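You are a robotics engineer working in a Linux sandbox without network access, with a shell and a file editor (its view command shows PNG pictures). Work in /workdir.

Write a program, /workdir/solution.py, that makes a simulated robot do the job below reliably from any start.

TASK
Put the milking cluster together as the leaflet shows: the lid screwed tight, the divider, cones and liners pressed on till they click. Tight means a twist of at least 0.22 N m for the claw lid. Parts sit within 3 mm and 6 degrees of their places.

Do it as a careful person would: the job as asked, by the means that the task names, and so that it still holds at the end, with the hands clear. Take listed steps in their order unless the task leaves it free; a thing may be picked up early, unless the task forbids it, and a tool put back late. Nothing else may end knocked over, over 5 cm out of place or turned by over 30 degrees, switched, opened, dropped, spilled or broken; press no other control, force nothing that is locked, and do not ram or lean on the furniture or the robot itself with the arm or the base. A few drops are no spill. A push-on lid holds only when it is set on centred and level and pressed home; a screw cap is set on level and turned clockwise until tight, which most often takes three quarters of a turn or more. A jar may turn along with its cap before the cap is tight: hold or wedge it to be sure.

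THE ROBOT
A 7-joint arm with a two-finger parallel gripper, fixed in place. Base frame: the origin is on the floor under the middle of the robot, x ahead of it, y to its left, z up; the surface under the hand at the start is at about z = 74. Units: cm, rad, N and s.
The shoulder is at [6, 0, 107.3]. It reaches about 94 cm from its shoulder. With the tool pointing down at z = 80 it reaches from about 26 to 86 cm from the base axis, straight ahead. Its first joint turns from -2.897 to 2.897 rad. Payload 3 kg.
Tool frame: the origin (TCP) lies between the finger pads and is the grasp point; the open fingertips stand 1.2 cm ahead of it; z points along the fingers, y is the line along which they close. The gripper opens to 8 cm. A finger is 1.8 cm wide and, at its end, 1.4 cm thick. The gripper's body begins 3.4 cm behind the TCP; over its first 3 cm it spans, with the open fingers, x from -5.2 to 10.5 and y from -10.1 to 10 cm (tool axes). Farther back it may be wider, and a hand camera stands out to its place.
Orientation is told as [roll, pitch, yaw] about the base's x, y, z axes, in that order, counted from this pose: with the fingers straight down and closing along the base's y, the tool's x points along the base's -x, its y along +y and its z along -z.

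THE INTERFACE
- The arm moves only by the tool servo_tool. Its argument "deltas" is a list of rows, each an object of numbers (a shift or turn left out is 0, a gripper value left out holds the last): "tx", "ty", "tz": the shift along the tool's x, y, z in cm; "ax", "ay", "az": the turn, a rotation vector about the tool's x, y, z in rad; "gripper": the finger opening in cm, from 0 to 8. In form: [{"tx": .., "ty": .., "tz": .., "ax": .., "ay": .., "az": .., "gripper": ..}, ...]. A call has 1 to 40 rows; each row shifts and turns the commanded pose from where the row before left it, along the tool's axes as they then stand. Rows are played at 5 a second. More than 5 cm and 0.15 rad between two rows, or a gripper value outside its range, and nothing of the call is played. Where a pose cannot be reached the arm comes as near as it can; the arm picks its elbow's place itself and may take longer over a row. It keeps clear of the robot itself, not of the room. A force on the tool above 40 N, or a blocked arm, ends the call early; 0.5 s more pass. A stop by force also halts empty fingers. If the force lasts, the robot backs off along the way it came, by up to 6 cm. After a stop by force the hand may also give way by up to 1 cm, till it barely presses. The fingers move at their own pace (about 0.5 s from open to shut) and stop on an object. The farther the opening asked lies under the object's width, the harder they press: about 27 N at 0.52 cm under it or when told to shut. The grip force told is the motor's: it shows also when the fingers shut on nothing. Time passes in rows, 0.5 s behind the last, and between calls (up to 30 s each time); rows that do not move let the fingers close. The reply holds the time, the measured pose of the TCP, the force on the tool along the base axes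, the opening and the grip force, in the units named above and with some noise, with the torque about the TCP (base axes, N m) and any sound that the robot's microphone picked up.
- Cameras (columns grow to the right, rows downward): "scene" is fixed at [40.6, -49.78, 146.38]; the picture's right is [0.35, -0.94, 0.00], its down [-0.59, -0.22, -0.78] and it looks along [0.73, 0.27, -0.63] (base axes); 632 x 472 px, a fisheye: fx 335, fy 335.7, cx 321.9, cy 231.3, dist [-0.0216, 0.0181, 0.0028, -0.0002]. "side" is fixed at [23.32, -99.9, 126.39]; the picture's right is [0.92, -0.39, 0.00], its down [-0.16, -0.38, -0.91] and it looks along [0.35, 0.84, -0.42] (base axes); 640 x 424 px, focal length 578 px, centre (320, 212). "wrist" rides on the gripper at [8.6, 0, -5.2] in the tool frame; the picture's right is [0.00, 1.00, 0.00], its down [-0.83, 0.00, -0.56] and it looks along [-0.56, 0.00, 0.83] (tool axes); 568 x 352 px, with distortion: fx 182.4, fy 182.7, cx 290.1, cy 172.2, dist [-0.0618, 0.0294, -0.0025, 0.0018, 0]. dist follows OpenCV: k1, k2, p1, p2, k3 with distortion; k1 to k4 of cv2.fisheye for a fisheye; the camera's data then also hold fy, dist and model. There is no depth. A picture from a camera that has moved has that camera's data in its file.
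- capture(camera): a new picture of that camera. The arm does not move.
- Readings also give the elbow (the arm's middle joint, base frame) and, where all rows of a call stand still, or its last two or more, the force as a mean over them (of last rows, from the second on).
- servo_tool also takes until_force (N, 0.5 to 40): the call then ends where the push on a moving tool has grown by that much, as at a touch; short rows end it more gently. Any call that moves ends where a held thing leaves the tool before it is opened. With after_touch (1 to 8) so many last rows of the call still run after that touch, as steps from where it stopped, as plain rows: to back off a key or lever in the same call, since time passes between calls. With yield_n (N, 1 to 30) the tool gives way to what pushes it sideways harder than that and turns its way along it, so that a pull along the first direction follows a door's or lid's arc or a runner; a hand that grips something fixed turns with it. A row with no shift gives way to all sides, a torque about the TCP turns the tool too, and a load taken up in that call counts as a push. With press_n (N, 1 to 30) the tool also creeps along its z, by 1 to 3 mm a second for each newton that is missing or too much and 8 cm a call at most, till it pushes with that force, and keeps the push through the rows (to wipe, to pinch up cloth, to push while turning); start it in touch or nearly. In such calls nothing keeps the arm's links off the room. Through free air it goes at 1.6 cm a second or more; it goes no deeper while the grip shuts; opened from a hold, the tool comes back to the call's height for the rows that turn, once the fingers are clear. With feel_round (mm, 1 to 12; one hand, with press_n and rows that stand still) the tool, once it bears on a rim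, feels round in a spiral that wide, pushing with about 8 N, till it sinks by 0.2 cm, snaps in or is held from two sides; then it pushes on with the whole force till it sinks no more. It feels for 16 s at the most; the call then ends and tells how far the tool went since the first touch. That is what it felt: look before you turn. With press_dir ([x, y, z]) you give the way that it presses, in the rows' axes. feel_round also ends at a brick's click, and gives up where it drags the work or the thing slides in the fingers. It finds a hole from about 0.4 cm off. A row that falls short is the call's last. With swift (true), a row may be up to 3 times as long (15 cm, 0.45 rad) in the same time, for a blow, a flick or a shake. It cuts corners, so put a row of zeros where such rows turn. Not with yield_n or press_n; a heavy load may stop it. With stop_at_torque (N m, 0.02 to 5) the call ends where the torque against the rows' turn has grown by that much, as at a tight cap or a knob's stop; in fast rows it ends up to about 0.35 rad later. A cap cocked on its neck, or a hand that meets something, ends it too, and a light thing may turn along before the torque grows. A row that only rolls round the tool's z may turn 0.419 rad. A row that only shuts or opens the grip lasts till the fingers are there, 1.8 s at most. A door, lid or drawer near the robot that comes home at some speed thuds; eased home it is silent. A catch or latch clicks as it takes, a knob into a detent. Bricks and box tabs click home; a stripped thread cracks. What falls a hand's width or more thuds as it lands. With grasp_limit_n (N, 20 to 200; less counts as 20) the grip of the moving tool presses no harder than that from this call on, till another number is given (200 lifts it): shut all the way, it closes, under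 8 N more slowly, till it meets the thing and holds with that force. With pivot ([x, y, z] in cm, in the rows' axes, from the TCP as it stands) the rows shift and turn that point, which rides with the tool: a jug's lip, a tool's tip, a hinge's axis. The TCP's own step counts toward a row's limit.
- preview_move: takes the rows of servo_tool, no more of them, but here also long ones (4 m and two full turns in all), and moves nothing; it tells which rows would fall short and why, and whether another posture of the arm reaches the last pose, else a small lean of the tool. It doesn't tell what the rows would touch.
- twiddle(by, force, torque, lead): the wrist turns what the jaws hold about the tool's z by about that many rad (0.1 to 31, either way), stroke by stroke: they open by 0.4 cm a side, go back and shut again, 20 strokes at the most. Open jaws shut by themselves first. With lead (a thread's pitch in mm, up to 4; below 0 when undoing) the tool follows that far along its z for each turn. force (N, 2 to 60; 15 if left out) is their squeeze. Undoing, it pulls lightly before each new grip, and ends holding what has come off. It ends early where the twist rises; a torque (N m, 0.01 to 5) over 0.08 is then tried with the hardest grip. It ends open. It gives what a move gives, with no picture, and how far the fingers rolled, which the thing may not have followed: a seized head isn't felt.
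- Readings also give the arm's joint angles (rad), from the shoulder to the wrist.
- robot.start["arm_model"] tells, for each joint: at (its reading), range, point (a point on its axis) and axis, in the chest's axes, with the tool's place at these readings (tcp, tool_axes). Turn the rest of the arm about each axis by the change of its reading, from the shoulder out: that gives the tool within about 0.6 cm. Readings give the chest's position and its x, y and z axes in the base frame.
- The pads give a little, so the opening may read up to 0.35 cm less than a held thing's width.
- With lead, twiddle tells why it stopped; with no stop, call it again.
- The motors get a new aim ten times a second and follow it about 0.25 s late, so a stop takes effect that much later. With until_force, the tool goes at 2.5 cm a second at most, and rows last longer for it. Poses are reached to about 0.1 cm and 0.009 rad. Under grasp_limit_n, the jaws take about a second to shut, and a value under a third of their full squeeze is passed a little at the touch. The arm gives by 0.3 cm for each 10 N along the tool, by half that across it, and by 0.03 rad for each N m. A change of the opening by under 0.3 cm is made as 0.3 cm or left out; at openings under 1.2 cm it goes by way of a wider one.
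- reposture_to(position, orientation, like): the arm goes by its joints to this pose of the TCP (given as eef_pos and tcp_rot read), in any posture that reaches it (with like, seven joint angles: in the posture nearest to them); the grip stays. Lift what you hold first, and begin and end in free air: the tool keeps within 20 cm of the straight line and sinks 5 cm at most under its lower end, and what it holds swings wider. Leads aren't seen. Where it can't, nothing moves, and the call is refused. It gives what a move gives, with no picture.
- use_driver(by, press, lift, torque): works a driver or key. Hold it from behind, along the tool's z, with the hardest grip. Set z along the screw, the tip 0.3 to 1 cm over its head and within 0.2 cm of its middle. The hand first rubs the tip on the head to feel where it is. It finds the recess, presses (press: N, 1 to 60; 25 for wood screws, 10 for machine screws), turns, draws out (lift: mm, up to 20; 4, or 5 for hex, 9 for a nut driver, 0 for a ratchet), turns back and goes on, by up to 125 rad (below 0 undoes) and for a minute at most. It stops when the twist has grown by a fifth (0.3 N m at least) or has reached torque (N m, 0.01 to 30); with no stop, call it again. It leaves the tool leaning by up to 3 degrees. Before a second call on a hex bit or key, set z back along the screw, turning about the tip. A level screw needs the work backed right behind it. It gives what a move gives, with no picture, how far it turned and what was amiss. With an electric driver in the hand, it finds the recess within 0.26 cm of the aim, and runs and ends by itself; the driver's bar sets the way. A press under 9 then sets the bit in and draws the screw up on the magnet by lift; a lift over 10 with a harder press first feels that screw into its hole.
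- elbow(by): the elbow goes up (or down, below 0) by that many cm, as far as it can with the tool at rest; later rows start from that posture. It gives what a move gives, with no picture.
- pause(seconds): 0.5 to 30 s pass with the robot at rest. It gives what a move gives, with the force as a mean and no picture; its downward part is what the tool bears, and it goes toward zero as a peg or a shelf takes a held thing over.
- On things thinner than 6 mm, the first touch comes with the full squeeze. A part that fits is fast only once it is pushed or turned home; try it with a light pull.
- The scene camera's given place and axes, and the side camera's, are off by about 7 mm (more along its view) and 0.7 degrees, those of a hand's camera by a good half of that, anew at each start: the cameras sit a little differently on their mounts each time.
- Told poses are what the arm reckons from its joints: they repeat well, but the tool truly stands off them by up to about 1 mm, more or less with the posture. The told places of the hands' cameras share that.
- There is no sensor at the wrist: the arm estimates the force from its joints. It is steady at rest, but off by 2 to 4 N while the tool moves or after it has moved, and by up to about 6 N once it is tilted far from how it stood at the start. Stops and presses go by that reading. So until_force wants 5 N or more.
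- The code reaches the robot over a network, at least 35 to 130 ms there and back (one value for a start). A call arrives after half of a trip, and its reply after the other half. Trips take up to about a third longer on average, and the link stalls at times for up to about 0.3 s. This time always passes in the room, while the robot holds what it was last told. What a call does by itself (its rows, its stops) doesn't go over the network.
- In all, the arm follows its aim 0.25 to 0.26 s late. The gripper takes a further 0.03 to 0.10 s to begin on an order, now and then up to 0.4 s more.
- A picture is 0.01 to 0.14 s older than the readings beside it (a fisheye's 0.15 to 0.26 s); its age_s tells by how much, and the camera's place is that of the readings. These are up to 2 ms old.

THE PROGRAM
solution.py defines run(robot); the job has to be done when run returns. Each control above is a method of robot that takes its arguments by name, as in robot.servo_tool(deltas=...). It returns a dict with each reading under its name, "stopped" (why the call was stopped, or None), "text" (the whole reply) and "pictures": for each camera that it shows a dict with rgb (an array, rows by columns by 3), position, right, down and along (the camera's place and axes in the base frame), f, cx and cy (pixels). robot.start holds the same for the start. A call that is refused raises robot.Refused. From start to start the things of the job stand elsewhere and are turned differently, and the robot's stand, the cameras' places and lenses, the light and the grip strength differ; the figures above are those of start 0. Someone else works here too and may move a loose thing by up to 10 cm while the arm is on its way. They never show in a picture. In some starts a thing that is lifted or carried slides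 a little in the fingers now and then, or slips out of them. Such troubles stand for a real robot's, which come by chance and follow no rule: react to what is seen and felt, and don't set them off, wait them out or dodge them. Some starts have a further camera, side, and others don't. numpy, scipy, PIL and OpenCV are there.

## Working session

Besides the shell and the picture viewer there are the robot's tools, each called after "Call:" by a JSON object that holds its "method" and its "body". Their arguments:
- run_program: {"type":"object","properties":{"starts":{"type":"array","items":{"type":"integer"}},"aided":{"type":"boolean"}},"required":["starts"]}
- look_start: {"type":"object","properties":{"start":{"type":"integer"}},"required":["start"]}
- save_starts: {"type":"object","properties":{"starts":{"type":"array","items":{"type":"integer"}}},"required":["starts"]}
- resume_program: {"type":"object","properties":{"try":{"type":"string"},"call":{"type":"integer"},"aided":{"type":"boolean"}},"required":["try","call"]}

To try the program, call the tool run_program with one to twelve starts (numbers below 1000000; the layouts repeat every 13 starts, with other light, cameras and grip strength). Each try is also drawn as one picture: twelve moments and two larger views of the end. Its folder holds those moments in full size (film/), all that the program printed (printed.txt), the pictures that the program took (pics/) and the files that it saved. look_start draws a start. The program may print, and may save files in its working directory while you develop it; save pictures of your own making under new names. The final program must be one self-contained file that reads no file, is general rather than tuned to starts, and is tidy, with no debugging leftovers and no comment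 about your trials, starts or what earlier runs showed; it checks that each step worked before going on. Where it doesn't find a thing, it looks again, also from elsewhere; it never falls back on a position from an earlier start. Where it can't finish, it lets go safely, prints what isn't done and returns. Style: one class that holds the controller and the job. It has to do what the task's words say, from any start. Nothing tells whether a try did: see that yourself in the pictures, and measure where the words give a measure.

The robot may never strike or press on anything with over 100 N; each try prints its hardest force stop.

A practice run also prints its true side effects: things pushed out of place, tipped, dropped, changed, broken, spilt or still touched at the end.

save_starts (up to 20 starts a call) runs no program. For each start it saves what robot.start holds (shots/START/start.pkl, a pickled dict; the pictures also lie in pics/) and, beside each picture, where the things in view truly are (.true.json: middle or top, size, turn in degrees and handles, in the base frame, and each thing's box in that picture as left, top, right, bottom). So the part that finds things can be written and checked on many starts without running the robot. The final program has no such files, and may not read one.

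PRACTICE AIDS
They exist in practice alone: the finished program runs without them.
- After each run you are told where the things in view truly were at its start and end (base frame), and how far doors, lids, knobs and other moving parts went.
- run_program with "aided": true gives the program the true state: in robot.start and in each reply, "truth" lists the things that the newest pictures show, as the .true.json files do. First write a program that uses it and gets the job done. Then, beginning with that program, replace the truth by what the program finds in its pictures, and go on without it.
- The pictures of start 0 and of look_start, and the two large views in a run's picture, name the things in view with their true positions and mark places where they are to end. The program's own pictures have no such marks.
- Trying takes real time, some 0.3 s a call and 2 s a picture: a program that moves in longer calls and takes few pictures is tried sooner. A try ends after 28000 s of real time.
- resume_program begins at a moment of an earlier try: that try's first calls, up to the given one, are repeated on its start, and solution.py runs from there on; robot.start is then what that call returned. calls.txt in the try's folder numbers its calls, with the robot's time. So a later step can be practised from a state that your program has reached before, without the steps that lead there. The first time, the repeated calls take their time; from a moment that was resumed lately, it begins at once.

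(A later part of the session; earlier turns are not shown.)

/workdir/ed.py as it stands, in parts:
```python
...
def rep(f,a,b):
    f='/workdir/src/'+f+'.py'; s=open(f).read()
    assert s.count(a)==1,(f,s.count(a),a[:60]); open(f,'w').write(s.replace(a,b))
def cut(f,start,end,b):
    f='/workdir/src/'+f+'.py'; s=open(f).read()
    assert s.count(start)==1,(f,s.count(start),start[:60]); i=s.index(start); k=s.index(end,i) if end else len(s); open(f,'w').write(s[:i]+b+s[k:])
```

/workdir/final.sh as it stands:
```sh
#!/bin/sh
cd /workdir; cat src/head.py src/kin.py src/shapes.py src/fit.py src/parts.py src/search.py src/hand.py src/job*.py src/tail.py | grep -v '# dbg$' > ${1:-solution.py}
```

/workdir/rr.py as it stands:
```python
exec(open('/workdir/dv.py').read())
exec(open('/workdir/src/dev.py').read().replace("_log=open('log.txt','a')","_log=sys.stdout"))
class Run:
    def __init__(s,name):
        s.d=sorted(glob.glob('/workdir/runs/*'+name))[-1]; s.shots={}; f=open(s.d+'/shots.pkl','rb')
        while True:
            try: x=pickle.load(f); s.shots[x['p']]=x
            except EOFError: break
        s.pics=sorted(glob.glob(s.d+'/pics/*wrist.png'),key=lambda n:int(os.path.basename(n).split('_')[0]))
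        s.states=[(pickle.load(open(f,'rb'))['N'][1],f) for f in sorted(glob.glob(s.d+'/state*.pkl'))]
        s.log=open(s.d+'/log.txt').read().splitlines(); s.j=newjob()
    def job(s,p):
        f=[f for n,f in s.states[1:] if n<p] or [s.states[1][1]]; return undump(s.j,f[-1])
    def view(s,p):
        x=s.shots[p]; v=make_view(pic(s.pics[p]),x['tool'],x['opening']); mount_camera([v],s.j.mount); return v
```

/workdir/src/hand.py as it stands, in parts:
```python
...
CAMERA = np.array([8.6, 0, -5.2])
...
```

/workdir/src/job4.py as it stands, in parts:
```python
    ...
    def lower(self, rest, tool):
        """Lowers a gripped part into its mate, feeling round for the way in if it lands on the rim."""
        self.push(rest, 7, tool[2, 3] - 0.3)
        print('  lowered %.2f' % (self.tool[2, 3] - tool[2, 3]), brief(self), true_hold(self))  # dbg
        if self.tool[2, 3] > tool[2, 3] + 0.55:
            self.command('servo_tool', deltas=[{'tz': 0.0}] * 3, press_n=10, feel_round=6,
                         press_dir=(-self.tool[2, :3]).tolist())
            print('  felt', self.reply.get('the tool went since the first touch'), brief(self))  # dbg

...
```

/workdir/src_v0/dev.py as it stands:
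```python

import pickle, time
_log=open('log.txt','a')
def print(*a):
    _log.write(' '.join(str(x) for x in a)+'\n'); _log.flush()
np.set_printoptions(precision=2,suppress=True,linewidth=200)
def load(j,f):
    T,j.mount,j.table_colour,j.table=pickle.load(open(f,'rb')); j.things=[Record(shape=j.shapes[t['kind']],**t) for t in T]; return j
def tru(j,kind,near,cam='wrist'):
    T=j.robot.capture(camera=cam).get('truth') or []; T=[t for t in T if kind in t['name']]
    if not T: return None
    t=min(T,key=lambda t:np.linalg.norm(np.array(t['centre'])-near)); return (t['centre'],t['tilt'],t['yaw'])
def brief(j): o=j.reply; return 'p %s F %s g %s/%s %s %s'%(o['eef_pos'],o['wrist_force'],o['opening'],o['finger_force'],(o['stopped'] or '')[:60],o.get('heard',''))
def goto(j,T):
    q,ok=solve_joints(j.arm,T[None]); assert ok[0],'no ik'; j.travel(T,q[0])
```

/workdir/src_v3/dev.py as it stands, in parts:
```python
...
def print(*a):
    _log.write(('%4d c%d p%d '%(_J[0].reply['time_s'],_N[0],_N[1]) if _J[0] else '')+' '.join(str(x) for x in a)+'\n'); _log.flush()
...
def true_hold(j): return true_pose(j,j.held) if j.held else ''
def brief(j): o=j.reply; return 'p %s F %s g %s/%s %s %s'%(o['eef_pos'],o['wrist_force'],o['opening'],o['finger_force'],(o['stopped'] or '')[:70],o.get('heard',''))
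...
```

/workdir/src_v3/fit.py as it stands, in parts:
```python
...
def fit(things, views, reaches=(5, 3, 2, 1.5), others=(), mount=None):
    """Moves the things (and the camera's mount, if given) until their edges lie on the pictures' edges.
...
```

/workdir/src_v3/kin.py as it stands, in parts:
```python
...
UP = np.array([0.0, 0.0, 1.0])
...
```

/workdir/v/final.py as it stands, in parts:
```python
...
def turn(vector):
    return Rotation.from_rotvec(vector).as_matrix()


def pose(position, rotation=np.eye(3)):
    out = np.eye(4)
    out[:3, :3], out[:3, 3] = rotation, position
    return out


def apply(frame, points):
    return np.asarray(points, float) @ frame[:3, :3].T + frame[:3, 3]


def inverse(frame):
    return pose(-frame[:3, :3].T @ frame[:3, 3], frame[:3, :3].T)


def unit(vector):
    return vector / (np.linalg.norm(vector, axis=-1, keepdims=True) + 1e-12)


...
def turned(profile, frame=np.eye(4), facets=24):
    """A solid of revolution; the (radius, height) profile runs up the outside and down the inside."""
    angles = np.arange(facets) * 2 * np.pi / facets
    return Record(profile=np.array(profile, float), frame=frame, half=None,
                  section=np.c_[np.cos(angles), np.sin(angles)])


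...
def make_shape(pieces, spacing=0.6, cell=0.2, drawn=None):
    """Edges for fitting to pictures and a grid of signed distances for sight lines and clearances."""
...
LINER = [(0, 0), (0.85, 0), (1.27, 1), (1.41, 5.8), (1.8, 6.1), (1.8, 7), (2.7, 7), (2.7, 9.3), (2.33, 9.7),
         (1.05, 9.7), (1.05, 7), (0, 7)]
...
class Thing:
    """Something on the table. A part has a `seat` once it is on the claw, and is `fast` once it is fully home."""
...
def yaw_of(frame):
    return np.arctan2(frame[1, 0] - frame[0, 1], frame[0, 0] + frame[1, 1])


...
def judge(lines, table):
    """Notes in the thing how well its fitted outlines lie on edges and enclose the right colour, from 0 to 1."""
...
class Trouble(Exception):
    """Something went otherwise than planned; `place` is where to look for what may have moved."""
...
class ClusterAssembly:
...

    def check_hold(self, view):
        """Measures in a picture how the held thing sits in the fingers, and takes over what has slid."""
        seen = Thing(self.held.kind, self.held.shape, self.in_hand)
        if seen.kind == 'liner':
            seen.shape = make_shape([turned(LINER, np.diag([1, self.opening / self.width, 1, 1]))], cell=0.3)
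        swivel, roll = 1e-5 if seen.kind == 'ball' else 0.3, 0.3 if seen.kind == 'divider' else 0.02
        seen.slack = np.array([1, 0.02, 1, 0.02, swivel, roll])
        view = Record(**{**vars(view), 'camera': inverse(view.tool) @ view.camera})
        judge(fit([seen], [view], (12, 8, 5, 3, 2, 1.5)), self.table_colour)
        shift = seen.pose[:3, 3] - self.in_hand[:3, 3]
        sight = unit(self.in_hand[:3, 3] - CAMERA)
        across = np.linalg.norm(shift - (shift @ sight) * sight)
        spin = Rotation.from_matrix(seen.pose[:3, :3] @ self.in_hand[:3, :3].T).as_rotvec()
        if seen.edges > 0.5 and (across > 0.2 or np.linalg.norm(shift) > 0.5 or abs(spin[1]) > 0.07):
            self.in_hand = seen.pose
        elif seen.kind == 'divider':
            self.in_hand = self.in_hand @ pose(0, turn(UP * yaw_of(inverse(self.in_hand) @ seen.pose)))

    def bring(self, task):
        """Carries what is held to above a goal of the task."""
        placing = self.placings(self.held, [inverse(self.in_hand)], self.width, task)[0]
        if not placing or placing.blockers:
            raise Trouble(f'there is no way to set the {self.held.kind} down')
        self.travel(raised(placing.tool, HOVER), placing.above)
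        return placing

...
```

```bash
cd /workdir && time python t11.py '03[0123]*' shell,cone,lid,divider,seal,liner > v/hold_all.txt 2>&1; python - <<'EOF'
import re,collections
n=collections.Counter()
for l in open('/workdir/v/hold_all.txt'):
    m=re.match(r'(\S+) p(\d+) (\w+) truetilt (\d+) \| pred t(\d+) d([\d.]+)',l)
    if not m: print(l[:100]); continue
    f=[tuple(map(float,x)) for x in re.findall(r'e([\d.]+) t(\d+) d([\d.]+)',l)]
    tt=int(m[4]); pt=int(m[5]); n[m[3]]+=1
    b=max(f,key=lambda x:x[0]-0.5*abs(x[1]-pt)/57-0.02*(x is not f[0]))
    if b is not f[0] and (abs(b[1]-f[0][1])>1.5 or abs(b[2]-f[0][2])>.12) or abs(b[1]-tt)>3 and b[0]>.5: print(l.strip()[:140],'->',f.index(b))
print(n)
EOF
```

```text
030_start42 p102 liner truetilt 61 | pred t78 d1.07 | e0.74 t81 d1.44 | e0.74 t82 d1.46 | e0.53 t76 d1.31 -> 0
030_start42 p293 shell truetilt 0 | pred t0 d0.10 | e0.60 t2 d0.16 | e0.62 t0 d0.18 | e0.49 t7 d1.17 -> 1
030_start44 p25 liner truetilt 76 | pred t78 d0.25 | e0.54 t88 d1.13 | e0.46 t88 d1.13 | e0.85 t75 d0.59 -> 2
030_start44 p135 cone truetilt 0 | pred t0 d0.12 | e0.31 t1 d0.24 | e0.34 t1 d0.24 | e0.40 t6 d0.38 -> 2
030_start44 p140 divider truetilt 16 | pred t10 d0.66 | e0.13 t16 d1.07 | e0.27 t20 d0.24 | e0.27 t20 d2.85 -> 1
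030_start44 p150 divider truetilt 16 | pred t9 d0.59 | e0.24 t12 d0.85 | e0.32 t22 d0.33 | e0.31 t17 d3.26 -> 2
030_start44 p160 divider truetilt 109 | pred t105 d0.19 | e0.24 t106 d0.28 | e0.23 t118 d0.51 | e0.33 t101 d0.35 -> 2
030_start44 p170 divider truetilt 14 | pred t10 d0.60 | e0.25 t19 d0.28 | e0.26 t20 d0.30 | e0.35 t20 d2.92 -> 2
030_start44 p180 divider truetilt 33 | pred t17 d0.46 | e0.19 t18 d1.05 | e0.41 t27 d0.26 | e0.11 t20 d1.94 -> 1
030_start44 p210 divider truetilt 95 | pred t94 d0.07 | e0.26 t96 d0.19 | e0.31 t105 d0.61 | e0.32 t91 d0.34 -> 2
030_start44 p230 divider truetilt 108 | pred t105 d0.15 | e0.22 t106 d0.23 | e0.36 t120 d1.09 | e0.42 t101 d0.67 -> 2
030_start44 p235 divider truetilt 13 | pred t13 d0.35 | e0.41 t8 d0.55 | e0.41 t6 d0.77 | e0.53 t13 d0.47 -> 2
030_start44 p245 divider truetilt 1 | pred t0 d0.08 | e0.51 t5 d0.63 | e0.50 t5 d0.63 | e0.51 t5 d0.62 -> 0
031_start52 p21 liner truetilt 78 | pred t78 d0.24 | e0.27 t81 d0.26 | e0.32 t76 d0.15 | e0.28 t81 d0.26 -> 1
031_start52 p45 divider truetilt 0 | pred t0 d0.10 | e0.60 t4 d0.24 | e0.71 t9 d0.42 | e0.52 t2 d0.12 -> 1
031_start52 p116 shell truetilt 0 | pred t0 d0.08 | e0.62 t1 d0.36 | e0.75 t0 d0.16 | e0.44 t5 d0.60 -> 1
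031_start52 p159 liner truetilt 82 | pred t78 d0.22 | e0.12 t79 d0.73 | e0.19 t79 d0.40 | e0.14 t79 d0.98 -> 1
031_start53 p64 divider truetilt 1 | pred t0 d0.10 | e0.24 t1 d0.35 | e0.50 t5 d0.32 | e0.20 t5 d0.47 -> 1
031_start53 p135 liner truetilt 2 | pred t0 d0.57 | e0.72 t6 d0.26 | e0.72 t5 d0.26 | e0.73 t6 d0.27 -> 0
031_start54 p50 divider truetilt 1 | pred t0 d0.19 | e0.45 t5 d0.47 | e0.45 t5 d0.48 | e0.56 t3 d0.51 -> 2
031_start54 p135 liner truetilt 2 | pred t0 d0.34 | e0.67 t2 d0.34 | e0.51 t14 d0.88 | e0.84 t2 d0.13 -> 2
031_start57 p21 liner truetilt 76 | pred t78 d0.21 | e0.72 t74 d0.09 | e0.75 t77 d0.15 | e0.72 t74 d0.08 -> 1
031_start57 p53 divider truetilt 0 | pred t0 d0.19 | e0.60 t4 d0.24 | e0.64 t4 d0.25 | e0.60 t4 d0.25 -> 1
031_start57 p136 liner truetilt 1 | pred t0 d0.15 | e0.70 t0 d0.16 | e0.76 t3 d0.17 | e0.63 t3 d0.24 -> 1
031_start60 p26 liner truetilt 79 | pred t78 d0.09 | e0.18 t77 d0.30 | e0.21 t77 d0.57 | e0.18 t78 d0.29 -> 1
031_start64 p45 divider truetilt 0 | pred t0 d0.08 | e0.60 t10 d0.50 | e0.60 t10 d0.50 | e0.62 t8 d0.43 -> 2
032_start52 p45 divider truetilt 0 | pred t0 d0.10 | e0.72 t10 d0.38 | e0.63 t11 d0.06 | e0.46 t3 d0.17 -> 0
032_start55 p45 divider truetilt 0 | pred t0 d0.16 | e0.51 t1 d0.26 | e0.52 t3 d0.35 | e0.61 t0 d0.12 -> 2
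032_start56 p45 divider truetilt 0 | pred t0 d0.16 | e0.54 t4 d0.36 | e0.58 t4 d0.37 | e0.50 t4 d0.34 -> 1
032_start56 p67 shell truetilt 0 | pred t0 d0.10 | e0.51 t1 d0.11 | e0.53 t1 d0.11 | e0.54 t2 d0.55 -> 2
032_start57 p45 divider truetilt 0 | pred t0 d0.17 | e0.59 t4 d0.25 | e0.63 t4 d0.25 | e0.56 t4 d0.24 -> 1
032_start57 p135 liner truetilt 80 | pred t78 d0.10 | e0.23 t79 d0.88 | e0.23 t78 d0.89 | e0.28 t79 d0.74 -> 2
032_start58 p96 cone truetilt 174 | pred t0 d0.32 | e0.57 t4 d0.27 | e0.57 t4 d0.26 | e0.57 t4 d0.27 -> 0
032_start58 p106 cone truetilt 180 | pred t0 d0.15 | e0.51 t3 d0.52 | e0.54 t3 d0.51 | e0.40 t5 d0.61 -> 1
032_start58 p178 liner truetilt 1 | pred t0 d0.47 | e0.68 t1 d0.25 | e0.79 t1 d0.07 | e0.46 t11 d0.41 -> 1
032_start58 p196 liner truetilt 82 | pred t78 d0.11 | e0.16 t79 d0.42 | e0.19 t79 d0.70 | e0.15 t78 d0.62 -> 1
032_start61 p71 divider truetilt 0 | pred t0 d0.15 | e0.58 t7 d0.64 | e0.58 t7 d0.64 | e0.54 t7 d0.62 -> 0
032_start61 p109 cone truetilt 179 | pred t0 d0.14 | e0.59 t1 d0.17 | e0.61 t1 d0.17 | e0.59 t1 d0.16 -> 0
032_start61 p118 liner truetilt 78 | pred t78 d0.56 | e0.55 t74 d0.40 | e0.56 t84 d0.45 | e0.54 t74 d0.41 -> 0
032_start61 p123 cone truetilt 0 | pred t0 d0.23 | e0.63 t4 d0.62 | e0.81 t1 d0.24 | e0.61 t4 d0.63 -> 1
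032_start63 p21 liner truetilt 78 | pred t78 d0.70 | e0.45 t90 d0.49 | e0.44 t91 d0.38 | e0.83 t75 d0.29 -> 2
032_start63 p55 divider truetilt 1 | pred t0 d0.15 | e0.76 t5 d0.47 | e0.76 t6 d0.49 | e0.76 t5 d0.43 -> 0
032_start63 p122 shell truetilt 1 | pred t0 d0.09 | e0.67 t1 d0.14 | e0.83 t1 d0.68 | e0.51 t1 d0.72 -> 1
033_start52 p21 liner truetilt 78 | pred t78 d0.26 | e0.23 t81 d0.22 | e0.27 t76 d0.18 | e0.24 t80 d0.19 -> 1
033_start52 p30 seal truetilt 0 | pred t0 d0.07 | e0.37 t4 d0.06 | e0.40 t4 d0.06 | e0.57 t2 d0.06 -> 2
033_start52 p45 divider truetilt 0 | pred t0 d0.08 | e0.51 t4 d0.27 | e0.64 t12 d0.06 | e0.45 t2 d0.14 -> 1
033_start58 p60 divider truetilt 0 | pred t0 d0.15 | e0.66 t7 d0.43 | e0.57 t8 d0.50 | e0.69 t6 d0.36 -> 2
033_start58 p156 shell truetilt 0 | pred t0 d0.12 | e0.69 t0 d0.13 | e0.71 t0 d0.13 | e0.72 t1 d0.26 -> 2
033_start61 p99 cone truetilt 8 | pred t0 d0.53 | e0.64 t4 d0.14 | e0.54 t2 d0.13 | e0.62 t4 d0.14 -> 0
033_start66 p55 divider truetilt 1 | pred t0 d0.12 | e0.58 t9 d0.26 | e0.54 t9 d0.25 | e0.08 t9 d0.47 -> 0
033_start66 p104 shell truetilt 0 | pred t0 d0.06 | e0.49 t1 d0.16 | e0.47 t1 d0.10 | e0.55 t4 d0.81 -> 2
033_start66 p125 liner truetilt 78 | pred t78 d0.01 | e0.53 t79 d0.41 | e0.53 t79 d0.41 | e0.63 t80 d0.64 -> 2
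033_start67 p51 divider truetilt 0 | pred t0 d0.09 | e0.67 t8 d0.26 | e0.46 t2 d0.28 | e0.57 t4 d0.31 -> 0
033_start67 p103 shell truetilt 0 | pred t0 d0.04 | e0.44 t1 d0.01 | e0.47 t1 d0.13 | e0.27 t4 d0.82 -> 1
033_start67 p130 liner truetilt 0 | pred t0 d0.07 | e0.46 t3 d0.13 | e0.62 t0 d0.28 | e0.36 t4 d0.25 -> 1
033_start67 p140 liner truetilt 10 | pred t0 d0.69 | e0.43 t2 d0.22 | e0.54 t9 d0.10 | e0.18 t13 d1.42 -> 1
033_start69 p109 liner truetilt 1 | pred t0 d0.49 | e0.53 t2 d0.38 | e0.71 t0 d0.07 | e0.39 t3 d0.36 -> 1
033_start69 p124 liner truetilt 7 | pred t0 d0.63 | e0.41 t0 d0.45 | e0.88 t7 d0.12 | e0.39 t15 d1.18 -> 1
Counter({'liner': 135, 'shell': 110, 'cone': 101, 'divider': 37, 'seal': 30, 'lid': 28})
real	1m16.437s
user	1m10.239s
sys	0m3.615s
```

```bash
cd /workdir && grep " divider " v/hold_all.txt | grep -v 030_start44 | cut -d'|' -f1-3 | cut -c1-90; for r in 033_start52 033_start66 033_start67 033_start58; do grep -A7 "hold divider" runs/$r/log.txt | grep -v push | cut -c1-200; done
```

```text
030_start49 p52 divider truetilt 0 | pred t0 d0.15 | e0.51 t3 d0.27 
031_start52 p45 divider truetilt 0 | pred t0 d0.10 | e0.60 t4 d0.24 
031_start53 p64 divider truetilt 1 | pred t0 d0.10 | e0.24 t1 d0.35 
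031_start54 p50 divider truetilt 1 | pred t0 d0.19 | e0.45 t5 d0.47 
031_start57 p53 divider truetilt 0 | pred t0 d0.19 | e0.60 t4 d0.24 
031_start60 p50 divider truetilt 0 | pred t0 d0.14 | e0.50 t0 d0.17 
031_start62 p45 divider truetilt 0 | pred t0 d0.07 | e0.49 t3 d0.44 
031_start64 p45 divider truetilt 0 | pred t0 d0.08 | e0.60 t10 d0.50 
032_start52 p45 divider truetilt 0 | pred t0 d0.10 | e0.72 t10 d0.38 
032_start55 p45 divider truetilt 0 | pred t0 d0.16 | e0.51 t1 d0.26 
032_start56 p45 divider truetilt 0 | pred t0 d0.16 | e0.54 t4 d0.36 
032_start57 p45 divider truetilt 0 | pred t0 d0.17 | e0.59 t4 d0.25 
032_start58 p60 divider truetilt 0 | pred t0 d0.25 | e0.36 t3 d0.20 
032_start59 p75 divider truetilt 4 | pred t0 d0.17 | e0.70 t5 d0.36 
032_start61 p66 divider truetilt 1 | pred t0 d0.13 | e0.50 t1 d0.50 
032_start61 p71 divider truetilt 0 | pred t0 d0.15 | e0.58 t7 d0.64 
032_start63 p55 divider truetilt 1 | pred t0 d0.15 | e0.76 t5 d0.47 
033_start52 p45 divider truetilt 0 | pred t0 d0.08 | e0.51 t4 d0.27 
033_start58 p60 divider truetilt 0 | pred t0 d0.15 | e0.66 t7 d0.43 
033_start61 p63 divider truetilt 1 | pred t0 d0.13 | e0.84 t1 d0.37 
033_start61 p68 divider truetilt 1 | pred t0 d0.09 | e0.50 t7 d0.66 
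033_start66 p55 divider truetilt 1 | pred t0 d0.12 | e0.58 t9 d0.26 
033_start67 p51 divider truetilt 0 | pred t0 d0.09 | e0.67 t8 d0.26 
033_start68 p45 divider truetilt 0 | pred t0 d0.29 | e0.30 t2 d0.14 
033_start69 p45 divider truetilt 0 | pred t0 d0.09 | e0.55 t2 d0.26 
 468 c316 p45   hold divider e0.51 [-0.37  0.    0.15] across 0.13 [-0.  -4.1 -0.3] | true-est [ 0.07  0.03 -0.01] tilt 0 yaw 0
 468 c316 p45   SLID
 551 c382 p55   hold divider e0.58 [-0.36  0.01  0.05] across 0.21 [ 0.7 -9.1  1.2] | true-est [-0.01 -0.08  0.09] tilt 1 yaw 1
 551 c382 p55   SLID
 559 c390 p55   lowered 1.02 p [67.03, -8.2, 85.34] F [-1.6, 0.9, 8.4] g 2.46/37.2   | true-est [ 0.   -0.31  0.08] tilt 9 yaw 2
 563 c391 p55   felt [0.03, 0.2, -0.96] p [67.05, -7.98, 84.38] F [-0.3, 1.9, 2.4] g 2.46/37.0 stopped in row 3: it sank and bears again, or is held from two sides;  
 564 c379 p51   hold divider e0.67 [-0.26 -0.    0.08] across 0.11 [-0.2 -7.9  0.3] | true-est [-0.01 -0.07  0.06] tilt 0 yaw 0
 564 c379 p51   SLID
 621 c424 p60   hold divider e0.66 [-0.54  0.01  0.29] across 0.14 [ 0.1 -6.8  1.2] | true-est [-0.07  0.13  0.04] tilt 0 yaw -1
 621 c424 p60   SLID
 631 c433 p60   lowered 0.75 p [67.02, 6.69, 85.34] F [-2.1, -0.9, 7.6] g 2.44/40.3   | true-est [ 0.04 -0.22  0.35] tilt 7 yaw 1
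```

```bash
cd /workdir && cat > t12.py <<'EOF'
exec(open('/workdir/rr.py').read())
import re
for d in sorted(glob.glob('/workdir/runs/03[123]*')):
    R=Run(os.path.basename(d))
    for l in R.log:
        m=re.match(r' *\d+ c\d+ p(\d+) +hold (divider)',l)
        if not m: continue
        p=int(m[1]); x=R.shots[p]; j=R.job(p); view=R.view(p); shape=j.shapes['divider']
        pred=x['tool']@x['in_hand']; mid=apply(pred,shape.middle*UP)
        q=min([q for q in x['truth'] if q['name'].endswith(m[2])],key=lambda q:np.linalg.norm(np.array(q['centre'])-mid))
        w=lambda a:(a+45)%90-45
        s='%s p%d tt%d pred d%.2f dy%.0f'%(os.path.basename(d),p,q['tilt'],np.linalg.norm((np.array(q['centre'])-mid)[:2]),w(q['yaw']-np.degrees(yaw_of(pred))))
        v=Record(**{**vars(view),'camera':inverse(view.tool)@view.camera})
        for swivel in (0.3,1e-5):
            seen=Thing('divider',shape,x['in_hand']); seen.slack=np.array([1,0.02,1,0.02,swivel,.3])
            judge(fit([seen],[v],(12,8,5,3,2,1.5)),j.table_colour)
            P=x['tool']@seen.pose; c=apply(P,shape.middle*UP)
            shift=seen.pose[:3,3]-x['in_hand'][:3,3]; sight=unit(x['in_hand'][:3,3]-CAMERA)
            s+=' | e%.2f sh%.2f ac%.2f d%.2f dy%.0f'%(seen.edges,np.linalg.norm(shift),np.linalg.norm(shift-(shift@sight)*sight),np.linalg.norm((np.array(q['centre'])-c)[:2]),w(q['yaw']-np.degrees(yaw_of(P))))
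        sys.stdout.write(s+'\n')
EOF
python t12.py 2>&1 | cut -c1-140
```

```text
031_start52 p45 tt0 pred d0.10 dy-1 | e0.60 sh0.37 ac0.12 d0.17 dy0 | e0.48 sh0.11 ac0.03 d0.03 dy0
031_start53 p64 tt1 pred d0.09 dy2 | e0.24 sh0.29 ac0.01 d0.31 dy1 | e0.16 sh0.29 ac0.03 d0.31 dy1
031_start54 p50 tt1 pred d0.19 dy0 | e0.45 sh0.61 ac0.18 d0.21 dy2 | e0.41 sh0.62 ac0.09 d0.23 dy1
031_start57 p53 tt0 pred d0.19 dy2 | e0.60 sh0.49 ac0.16 d0.20 dy-0 | e0.52 sh0.37 ac0.10 d0.14 dy1
031_start60 p50 tt0 pred d0.13 dy-1 | e0.50 sh0.21 ac0.03 d0.06 dy1 | e0.50 sh0.22 ac0.02 d0.07 dy1
031_start62 p45 tt0 pred d0.07 dy-1 | e0.49 sh0.49 ac0.05 d0.35 dy1 | e0.36 sh0.33 ac0.02 d0.24 dy1
031_start64 p45 tt0 pred d0.04 dy-1 | e0.60 sh0.57 ac0.20 d0.35 dy2 | e0.48 sh0.11 ac0.02 d0.10 dy3
032_start52 p45 tt0 pred d0.10 dy-0 | e0.72 sh0.63 ac0.26 d0.28 dy-1 | e0.40 sh0.16 ac0.06 d0.05 dy1
032_start55 p45 tt0 pred d0.16 dy0 | e0.51 sh0.40 ac0.12 d0.20 dy1 | e0.57 sh0.25 ac0.08 d0.10 dy1
032_start56 p45 tt0 pred d0.15 dy1 | e0.54 sh0.51 ac0.12 d0.24 dy0 | e0.48 sh0.33 ac0.05 d0.14 dy1
032_start57 p45 tt0 pred d0.16 dy-1 | e0.59 sh0.48 ac0.14 d0.20 dy0 | e0.50 sh0.33 ac0.08 d0.13 dy1
032_start58 p60 tt0 pred d0.25 dy-1 | e0.36 sh0.41 ac0.14 d0.11 dy5 | e0.43 sh0.22 ac0.09 d0.07 dy5
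032_start59 p75 tt4 pred d0.14 dy3 | e0.70 sh0.31 ac0.04 d0.14 dy1 | e0.69 sh0.32 ac0.04 d0.16 dy1
032_start61 p66 tt1 pred d0.09 dy-2 | e0.50 sh0.40 ac0.14 d0.24 dy-2 | e0.78 sh0.21 ac0.09 d0.17 dy1
032_start61 p71 tt0 pred d0.15 dy1 | e0.58 sh0.65 ac0.11 d0.53 dy2 | e0.21 sh0.47 ac0.05 d0.43 dy3
032_start63 p55 tt1 pred d0.15 dy-0 | e0.76 sh0.69 ac0.22 d0.37 dy0 | e0.33 sh0.32 ac0.09 d0.14 dy2
033_start52 p45 tt0 pred d0.08 dy0 | e0.51 sh0.40 ac0.13 d0.19 dy-0 | e0.45 sh0.17 ac0.04 d0.06 dy0
033_start58 p60 tt0 pred d0.15 dy-1 | e0.66 sh0.61 ac0.14 d0.27 dy0 | e0.46 sh0.03 ac0.03 d0.15 dy2
033_start61 p63 tt1 pred d0.10 dy2 | e0.84 sh0.27 ac0.09 d0.19 dy1 | e0.84 sh0.27 ac0.09 d0.19 dy1
033_start61 p68 tt1 pred d0.09 dy-0 | e0.50 sh0.83 ac0.21 d0.54 dy2 | e0.27 sh0.55 ac0.05 d0.38 dy4
033_start66 p55 tt1 pred d0.08 dy1 | e0.58 sh0.36 ac0.21 d0.26 dy2 | e0.08 sh0.18 ac0.04 d0.21 dy3
033_start67 p51 tt0 pred d0.07 dy-0 | e0.67 sh0.27 ac0.11 d0.15 dy0 | e0.46 sh0.16 ac0.03 d0.13 dy-1
033_start68 p45 tt0 pred d0.29 dy1 | e0.30 sh0.23 ac0.09 d0.10 dy2 | e0.43 sh0.13 ac0.06 d0.16 dy2
033_start69 p45 tt0 pred d0.09 dy0 | e0.55 sh0.37 ac0.09 d0.21 dy2 | e0.54 sh0.27 ac0.06 d0.17 dy3
```

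```bash
cd /workdir && python - <<'EOF'
from ed import *
cut('job4',"    def check_hold(self, view):","    def bring(self, task):",'''    def check_hold(self, view):
        """Measures in a picture how the held thing sits in the fingers, and takes over what has slid."""
        kind, shape, fits = self.held.kind, self.held.shape, []
        if kind == 'liner':
            shape = make_shape([turned(LINER, np.diag([1, self.opening / self.width, 1, 1]))], cell=0.3)
        view = Record(**{**vars(view), 'camera': inverse(view.tool) @ view.camera})
        for start in (0, -0.15, 0.15) if kind == 'liner' else (0,):
            seen = Thing(kind, shape, pose(0, turn((0, start, 0))) @ self.in_hand)
            seen.slack = np.array([1, 0.02, 1, 0.02, *{'ball': (1e-5, 0.02), 'divider': (1e-5, 0.3)}.get(kind, (0.3, 0.02))])
            judge(fit([seen], [view], (12, 8, 5, 3, 2, 1.5)), self.table_colour)
            swivel = abs(Rotation.from_matrix(seen.pose[:3, :3] @ self.in_hand[:3, :3].T).as_rotvec()[1])
            fits.append((seen.edges - 0.5 * swivel - 0.15 * abs(start), swivel, seen))
        _, swivel, seen = max(fits, key=lambda each: each[0])
        shift = seen.pose[:3, 3] - self.in_hand[:3, 3]
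        sight = unit(self.in_hand[:3, 3] - CAMERA)
        across = np.linalg.norm(shift - (shift @ sight) * sight)
        print('  hold', seen.kind, 'e%.2f' % seen.edges, shift, 'across %.2f' % across, np.degrees(swivel).round(1), true_hold(self))  # dbg
        if seen.edges > 0.5 and (across > 0.2 or np.linalg.norm(shift) > 0.5 or swivel > 0.07):
            print('  SLID')  # dbg
            self.in_hand = seen.pose
        elif kind == 'divider':
            self.in_hand = self.in_hand @ pose(0, turn(UP * yaw_of(inverse(self.in_hand) @ seen.pose)))

''')
rep('job4',"""            seen.slack = np.array([1, 0.02, 1, 0.02, *{'ball': (1e-5, 0.02), 'divider': (1e-5, 0.3)}.get(kind, (0.3, 0.02))])
""","""            seen.slack = np.array([1, 0.02, 1, 0.02, 1e-5 if kind in ('ball', 'divider') else 0.3,
                                   0.3 if kind == 'divider' else 0.02])
""")
rep('job5',"""            print('  lowered %.2f' % (self.tool[2, 3] - tool[2, 3]), brief(self), true_hold(self))  # dbg
        elif thing.kind == 'lid':
""","""            print('  lowered %.2f' % (self.tool[2, 3] - tool[2, 3]), brief(self), true_hold(self))  # dbg
            if self.tool[2, 3] > tool[2, 3] + 0.8:
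                raise Trouble(f'the {thing.kind} has landed on the rim')
        elif thing.kind == 'lid':
""")
EOF
./build.sh src/dev.py && ./final.sh v/final.py && python lint.py v/final.py | grep -v shadow; grep -n -B12 -A12 "STOP twiddle" runs/033_start68/log.txt | cut -c1-200; grep -n -B3 -A14 "STOP servo" runs/033_start61/log.txt | cut -c1-200
```

```text
unread fields {None}
58- 342 c243 p36 plan lid [79.08 19.93 76.8 ] t0 y-0 e0.85 c0.92 m1.28 seat cost 0.7 w6.0 d0.8 lean0 tilt0 []
59- 349 c249 p37   track lid [79.   19.95 76.8 ] t0 y-0 e0.76 c0.70 m1.28 shift 0.09 turn 0.0 | true-est [ 0.1   0.15 -0.  ] tilt 0 yaw 15
60- 354 c253 p38   track lid [78.99 19.98 76.8 ] t0 y-0 e0.62 c0.73 m1.28 shift 0.04 turn 0.0 | true-est [ 0.11  0.12 -0.  ] tilt 0 yaw 15
61- 366 c263 p38   gripped p [78.97, 19.99, 76.62] F [0.5, 1.7, -0.8] g 5.84/42.1  
62- 368 c264 p38   lifted [0. 0. 8.] p [78.97, 19.97, 84.65] F [3.9, -0.1, -1.3] g 5.84/41.6  
63- 379 c273 p39   hold lid e0.35 [ 0.15 -0.02 -0.04] across 0.07 [ 1.1  1.6 -0.1] | true-est [-0.02 -0.01  0.03] tilt 1 yaw -40
64- 383 c276 p39     push [0. 0. 0.] p [66.92, 1.92, 81.73] F [2.7, 1.0, 0.3] g 5.84/41.7  
65- 384 c277 p39     push [0.31 0.18 0.06] p [66.92, 1.89, 81.46] F [3.0, 1.1, 0.3] g 5.84/41.4  
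66- 384 c278 p39     push [ 1.11 -0.02  0.76] p [66.94, 1.91, 81.29] F [3.8, 0.9, 1.0] g 5.86/42.3  
67- 385 c279 p39     push [-0.79  0.08  6.76] p [66.98, 1.9, 81.26] F [1.9, 1.0, 7.0] g 5.86/41.7  
68- 386 c280 p39     push [-0.59  0.58  9.26] p [66.99, 1.95, 81.16] F [2.1, 1.5, 9.5] g 5.86/41.8  
69- 386 c280 p39   lowered 0.42 p [66.99, 1.95, 81.16] F [2.1, 1.5, 9.5] g 5.86/41.8   | true-est [ 0.02  0.07 -0.02] tilt 0 yaw -40
70: 386 c281 p39   STOP twiddle  at 48 N  [67.13, 2.19, 80.68] ['advance', 'install', 'carry_out', 'mount_part']
71- 416 c281 p39   twiddle 9.093 p [67.13, 2.19, 80.68] F [-0.2, 0.6, 0.4] g 7.23/0.1 the force on the tool passed its limit at 48 N (the readings are from  
72- 436 c282 p39   twiddle 0.017 p [67.11, 2.1, 80.71] F [2.0, 1.3, -1.1] g 7.23/0.1 the twist at the wrist rose to the torque asked for 
73- 457 c299 p42   inspect lid [66.86  1.9  80.95] t1 y75 e0.82 c0.79 m1.28 [-0.03  0.02  0.05] | true-est [ 0.14  0.1  -0.05] tilt 0 yaw 132
74- 457 c299 p42 plan divider [81.32  4.   75.1 ] t0 y51 e0.89 c0.94 m1.36 n215 seat cost 0.4 w2.6 d0.7 lean0 tilt0 []
75- 462 c304 p43   track divider [81.27  4.03 75.1 ] t0 y50 e0.64 c0.92 m1.36 n215 shift 0.05 turn -1.0 | true-est [0.13 0.07 0.  ] tilt 0 yaw 51
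76- 469 c310 p44   track divider [81.25  4.   75.1 ] t0 y49 e0.52 c0.93 m1.36 n215 shift 0.03 turn -0.9 | true-est [0.15 0.1  0.  ] tilt 0 yaw 51
77- 476 c316 p44   gripped p [81.28, 4.01, 76.38] F [0.5, 1.3, 0.3] g 2.45/41.8  
78- 479 c317 p44   lifted [0. 0. 8.] p [81.23, 4.0, 84.34] F [0.6, -0.3, -0.5] g 2.45/41.8  
79- 488 c324 p45   hold divider e0.30 [-0.22  0.01  0.07] across 0.09 [-0.2 -1.5  1.3] | true-est [0.07 0.28 0.02] tilt 0 yaw 91
80- 493 c329 p45     push [0. 0. 0.] p [66.84, 1.87, 85.7] F [1.2, 1.6, -1.9] g 2.45/42.0  
81- 494 c330 p45     push [-0.24  0.19  1.03] p [66.86, 1.88, 85.44] F [0.8, 1.8, -0.8] g 2.45/42.3  
82- 495 c331 p45     push [-0.34 -0.31  1.03] p [66.85, 1.88, 85.19] F [0.7, 1.3, -0.8] g 2.45/41.9  
103- 507 c381 p54   hold lid e0.37 [-0.04  0.03 -0.05] across 0.07 [-0.6 -2.2 -0. ] | true-est [-0.22 -0.17 -0.  ] tilt 0 yaw -57
104- 513 c386 p54     push [0. 0. 0.] p [67.12, 7.26, 81.26] F [-0.3, 1.1, -0.3] g 5.92/34.5  
105- 514 c387 p54     push [ 0.47 -0.27  0.19] p [67.11, 7.28, 81.05] F [0.2, 0.8, -0.1] g 5.92/35.1  
106: 514 c388 p54   STOP servo_tool  at 40 N  [67.17, 7.15, 80.91] ['install', 'carry_out', 'mount_part', 'push']
107- 515 c388 p54     push [-0.53 -0.17 -0.71] p [67.17, 7.15, 80.91] F [-0.8, 0.9, -1.0] g 5.92/34.6 stopped in row 2: the force on the tool passed its limit at 40 N (the  
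108- 516 c389 p54     push [-5.03  1.73  3.79] p [67.22, 7.17, 80.74] F [-5.3, 2.8, 3.5] g 5.92/35.0  
109- 517 c390 p54     push [-7.13  0.33 11.49] p [67.22, 7.17, 80.73] F [-7.4, 1.4, 11.2] g 5.92/35.0  
110- 517 c390 p54   lowered 0.42 p [67.22, 7.17, 80.73] F [-7.4, 1.4, 11.2] g 5.92/35.0   | true-est [-0.19 -0.15 -0.02] tilt 0 yaw -57
111- 571 c391 p54   twiddle 3.194 p [67.03, 7.09, 79.96] F [-0.5, 1.3, 0.1] g 8.0/0.0 the twist at the wrist rose to the torque asked for 
112- 592 c408 p57   inspect lid [67.06  7.2  81.33] t1 y30 e0.68 c0.74 m0.87 [-0.05  0.04  0.43] | true-est [-0.06 -0.2  -0.13] tilt 0 yaw 87
113- 656 c413 p57   twiddle 8.517 p [67.04, 7.1, 80.45] F [-0.7, 0.5, 0.5] g 7.3/0.1 the twist at the wrist rose to the torque asked for 
114- 677 c430 p60   inspect lid [67.03  7.16 81.04] t2 y30 e0.68 c0.73 m0.87 [-0.08 -0.01  0.14] | true-est [-0.03 -0.16 -0.14] tilt 0 yaw 118
115- 677 c430 p60 plan divider [87.85 34.66 75.1 ] t0 y-27 e0.73 c0.65 m1.10 n145 spare cost 5.9 w2.6 d0.8 lean-40 tilt40 []
116- 685 c436 p61   track divider [87.78 34.6  75.1 ] t0 y-29 e0.89 c0.97 m1.10 n145 shift 0.09 turn -2.0 | true-est [-0.08 -0.2   0.  ] tilt 0 yaw -28
117- 690 c441 p62   track divider [87.75 34.58 75.1 ] t0 y-29 e0.82 c0.96 m1.10 n145 shift 0.04 turn -0.4 | true-est [-0.05 -0.18  0.  ] tilt 0 yaw -28
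118- 699 c449 p62   gripped p [87.31, 34.58, 76.65] F [-0.5, 1.4, -0.5] g 2.46/34.2  
119- 704 c452 p62   lifted [-6.06 -3.5   8.  ] p [81.24, 31.08, 84.6] F [-1.4, 0.6, -0.5] g 2.46/34.9  
120- 713 c458 p63   hold divider e0.84 [-0.25  0.04  0.09] across 0.09 [ 0.   0.2 -1.3] | true-est [-0.09 -0.04  0.08] tilt 1 yaw -118
```

```bash
cd /workdir && cat final.sh && ./final.sh && wc -l solution.py && awk 'length>120' solution.py | wc -l && head -32 solution.py && tail -22 solution.py && grep -n "print(\|open(\|dbg\|truth\|pickle" solution.py
```

```text
#!/bin/sh
cd /workdir; cat src/head.py src/kin.py src/shapes.py src/fit.py src/parts.py src/search.py src/hand.py src/job*.py src/tail.py | grep -v '# dbg$' > ${1:-solution.py}
1802 solution.py
0
"""Puts a milking cluster together: ball, seal, lid, divider, cones, shells and liners, in the leaflet's order.

Models of the parts and fixtures are fitted to the edges in pictures of the wrist camera. Grasps and ways are planned
against these models, whatever stands in the way is set aside first, and each step is checked by sight, by its click
or by its torque. After any trouble the robot looks again and plans anew. Lengths are in cm, angles in rad.
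"""
import numpy as np
import cv2
from types import SimpleNamespace as Record
from scipy import ndimage
from scipy.spatial.transform import Rotation

UP = np.array([0.0, 0.0, 1.0])
TOOL_DOWN = np.diag([-1.0, 1.0, -1.0])


def turn(vector):
    return Rotation.from_rotvec(vector).as_matrix()


def pose(position, rotation=np.eye(3)):
    out = np.eye(4)
    out[:3, :3], out[:3, 3] = rotation, position
    return out


def apply(frame, points):
    return np.asarray(points, float) @ frame[:3, :3].T + frame[:3, 3]


def inverse(frame):
    return pose(-frame[:3, :3].T @ frame[:3, 3], frame[:3, :3].T)
                       for thing in self.things if thing.kind == kind)
            if good < KINDS[kind].count:
                yield f'{KINDS[kind].count - good} {kind}'

    def leave(self):
        """Lowers anything still held until it touches, lets go and takes the hand away."""
        if self.held:
            lowest = apply(self.held.pose, self.held.shape.points)[:, 2].min()
            self.slide(raised(self.tool, self.table - lowest), 0.5, until_force=9)
        if self.held or self.reply['finger_force'] > 3:
            self.let_go(min(8, self.opening + 2))
        self.slide(raised(self.tool, HOVER), until_force=15)

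    def run(self):
        for step in (self.advance, self.put_rack_back, self.leave):
            self.persist(step)
        undone = ', '.join(self.undone())
        print(f'Not done: {undone} not properly in place.' if undone else 'The cluster is assembled.')


def run(robot):
    ClusterAssembly(robot).run()
1774:                    print(f'Giving up: {trouble}.')
1798:        print(f'Not done: {undone} not properly in place.' if undone else 'The cluster is assembled.')
```

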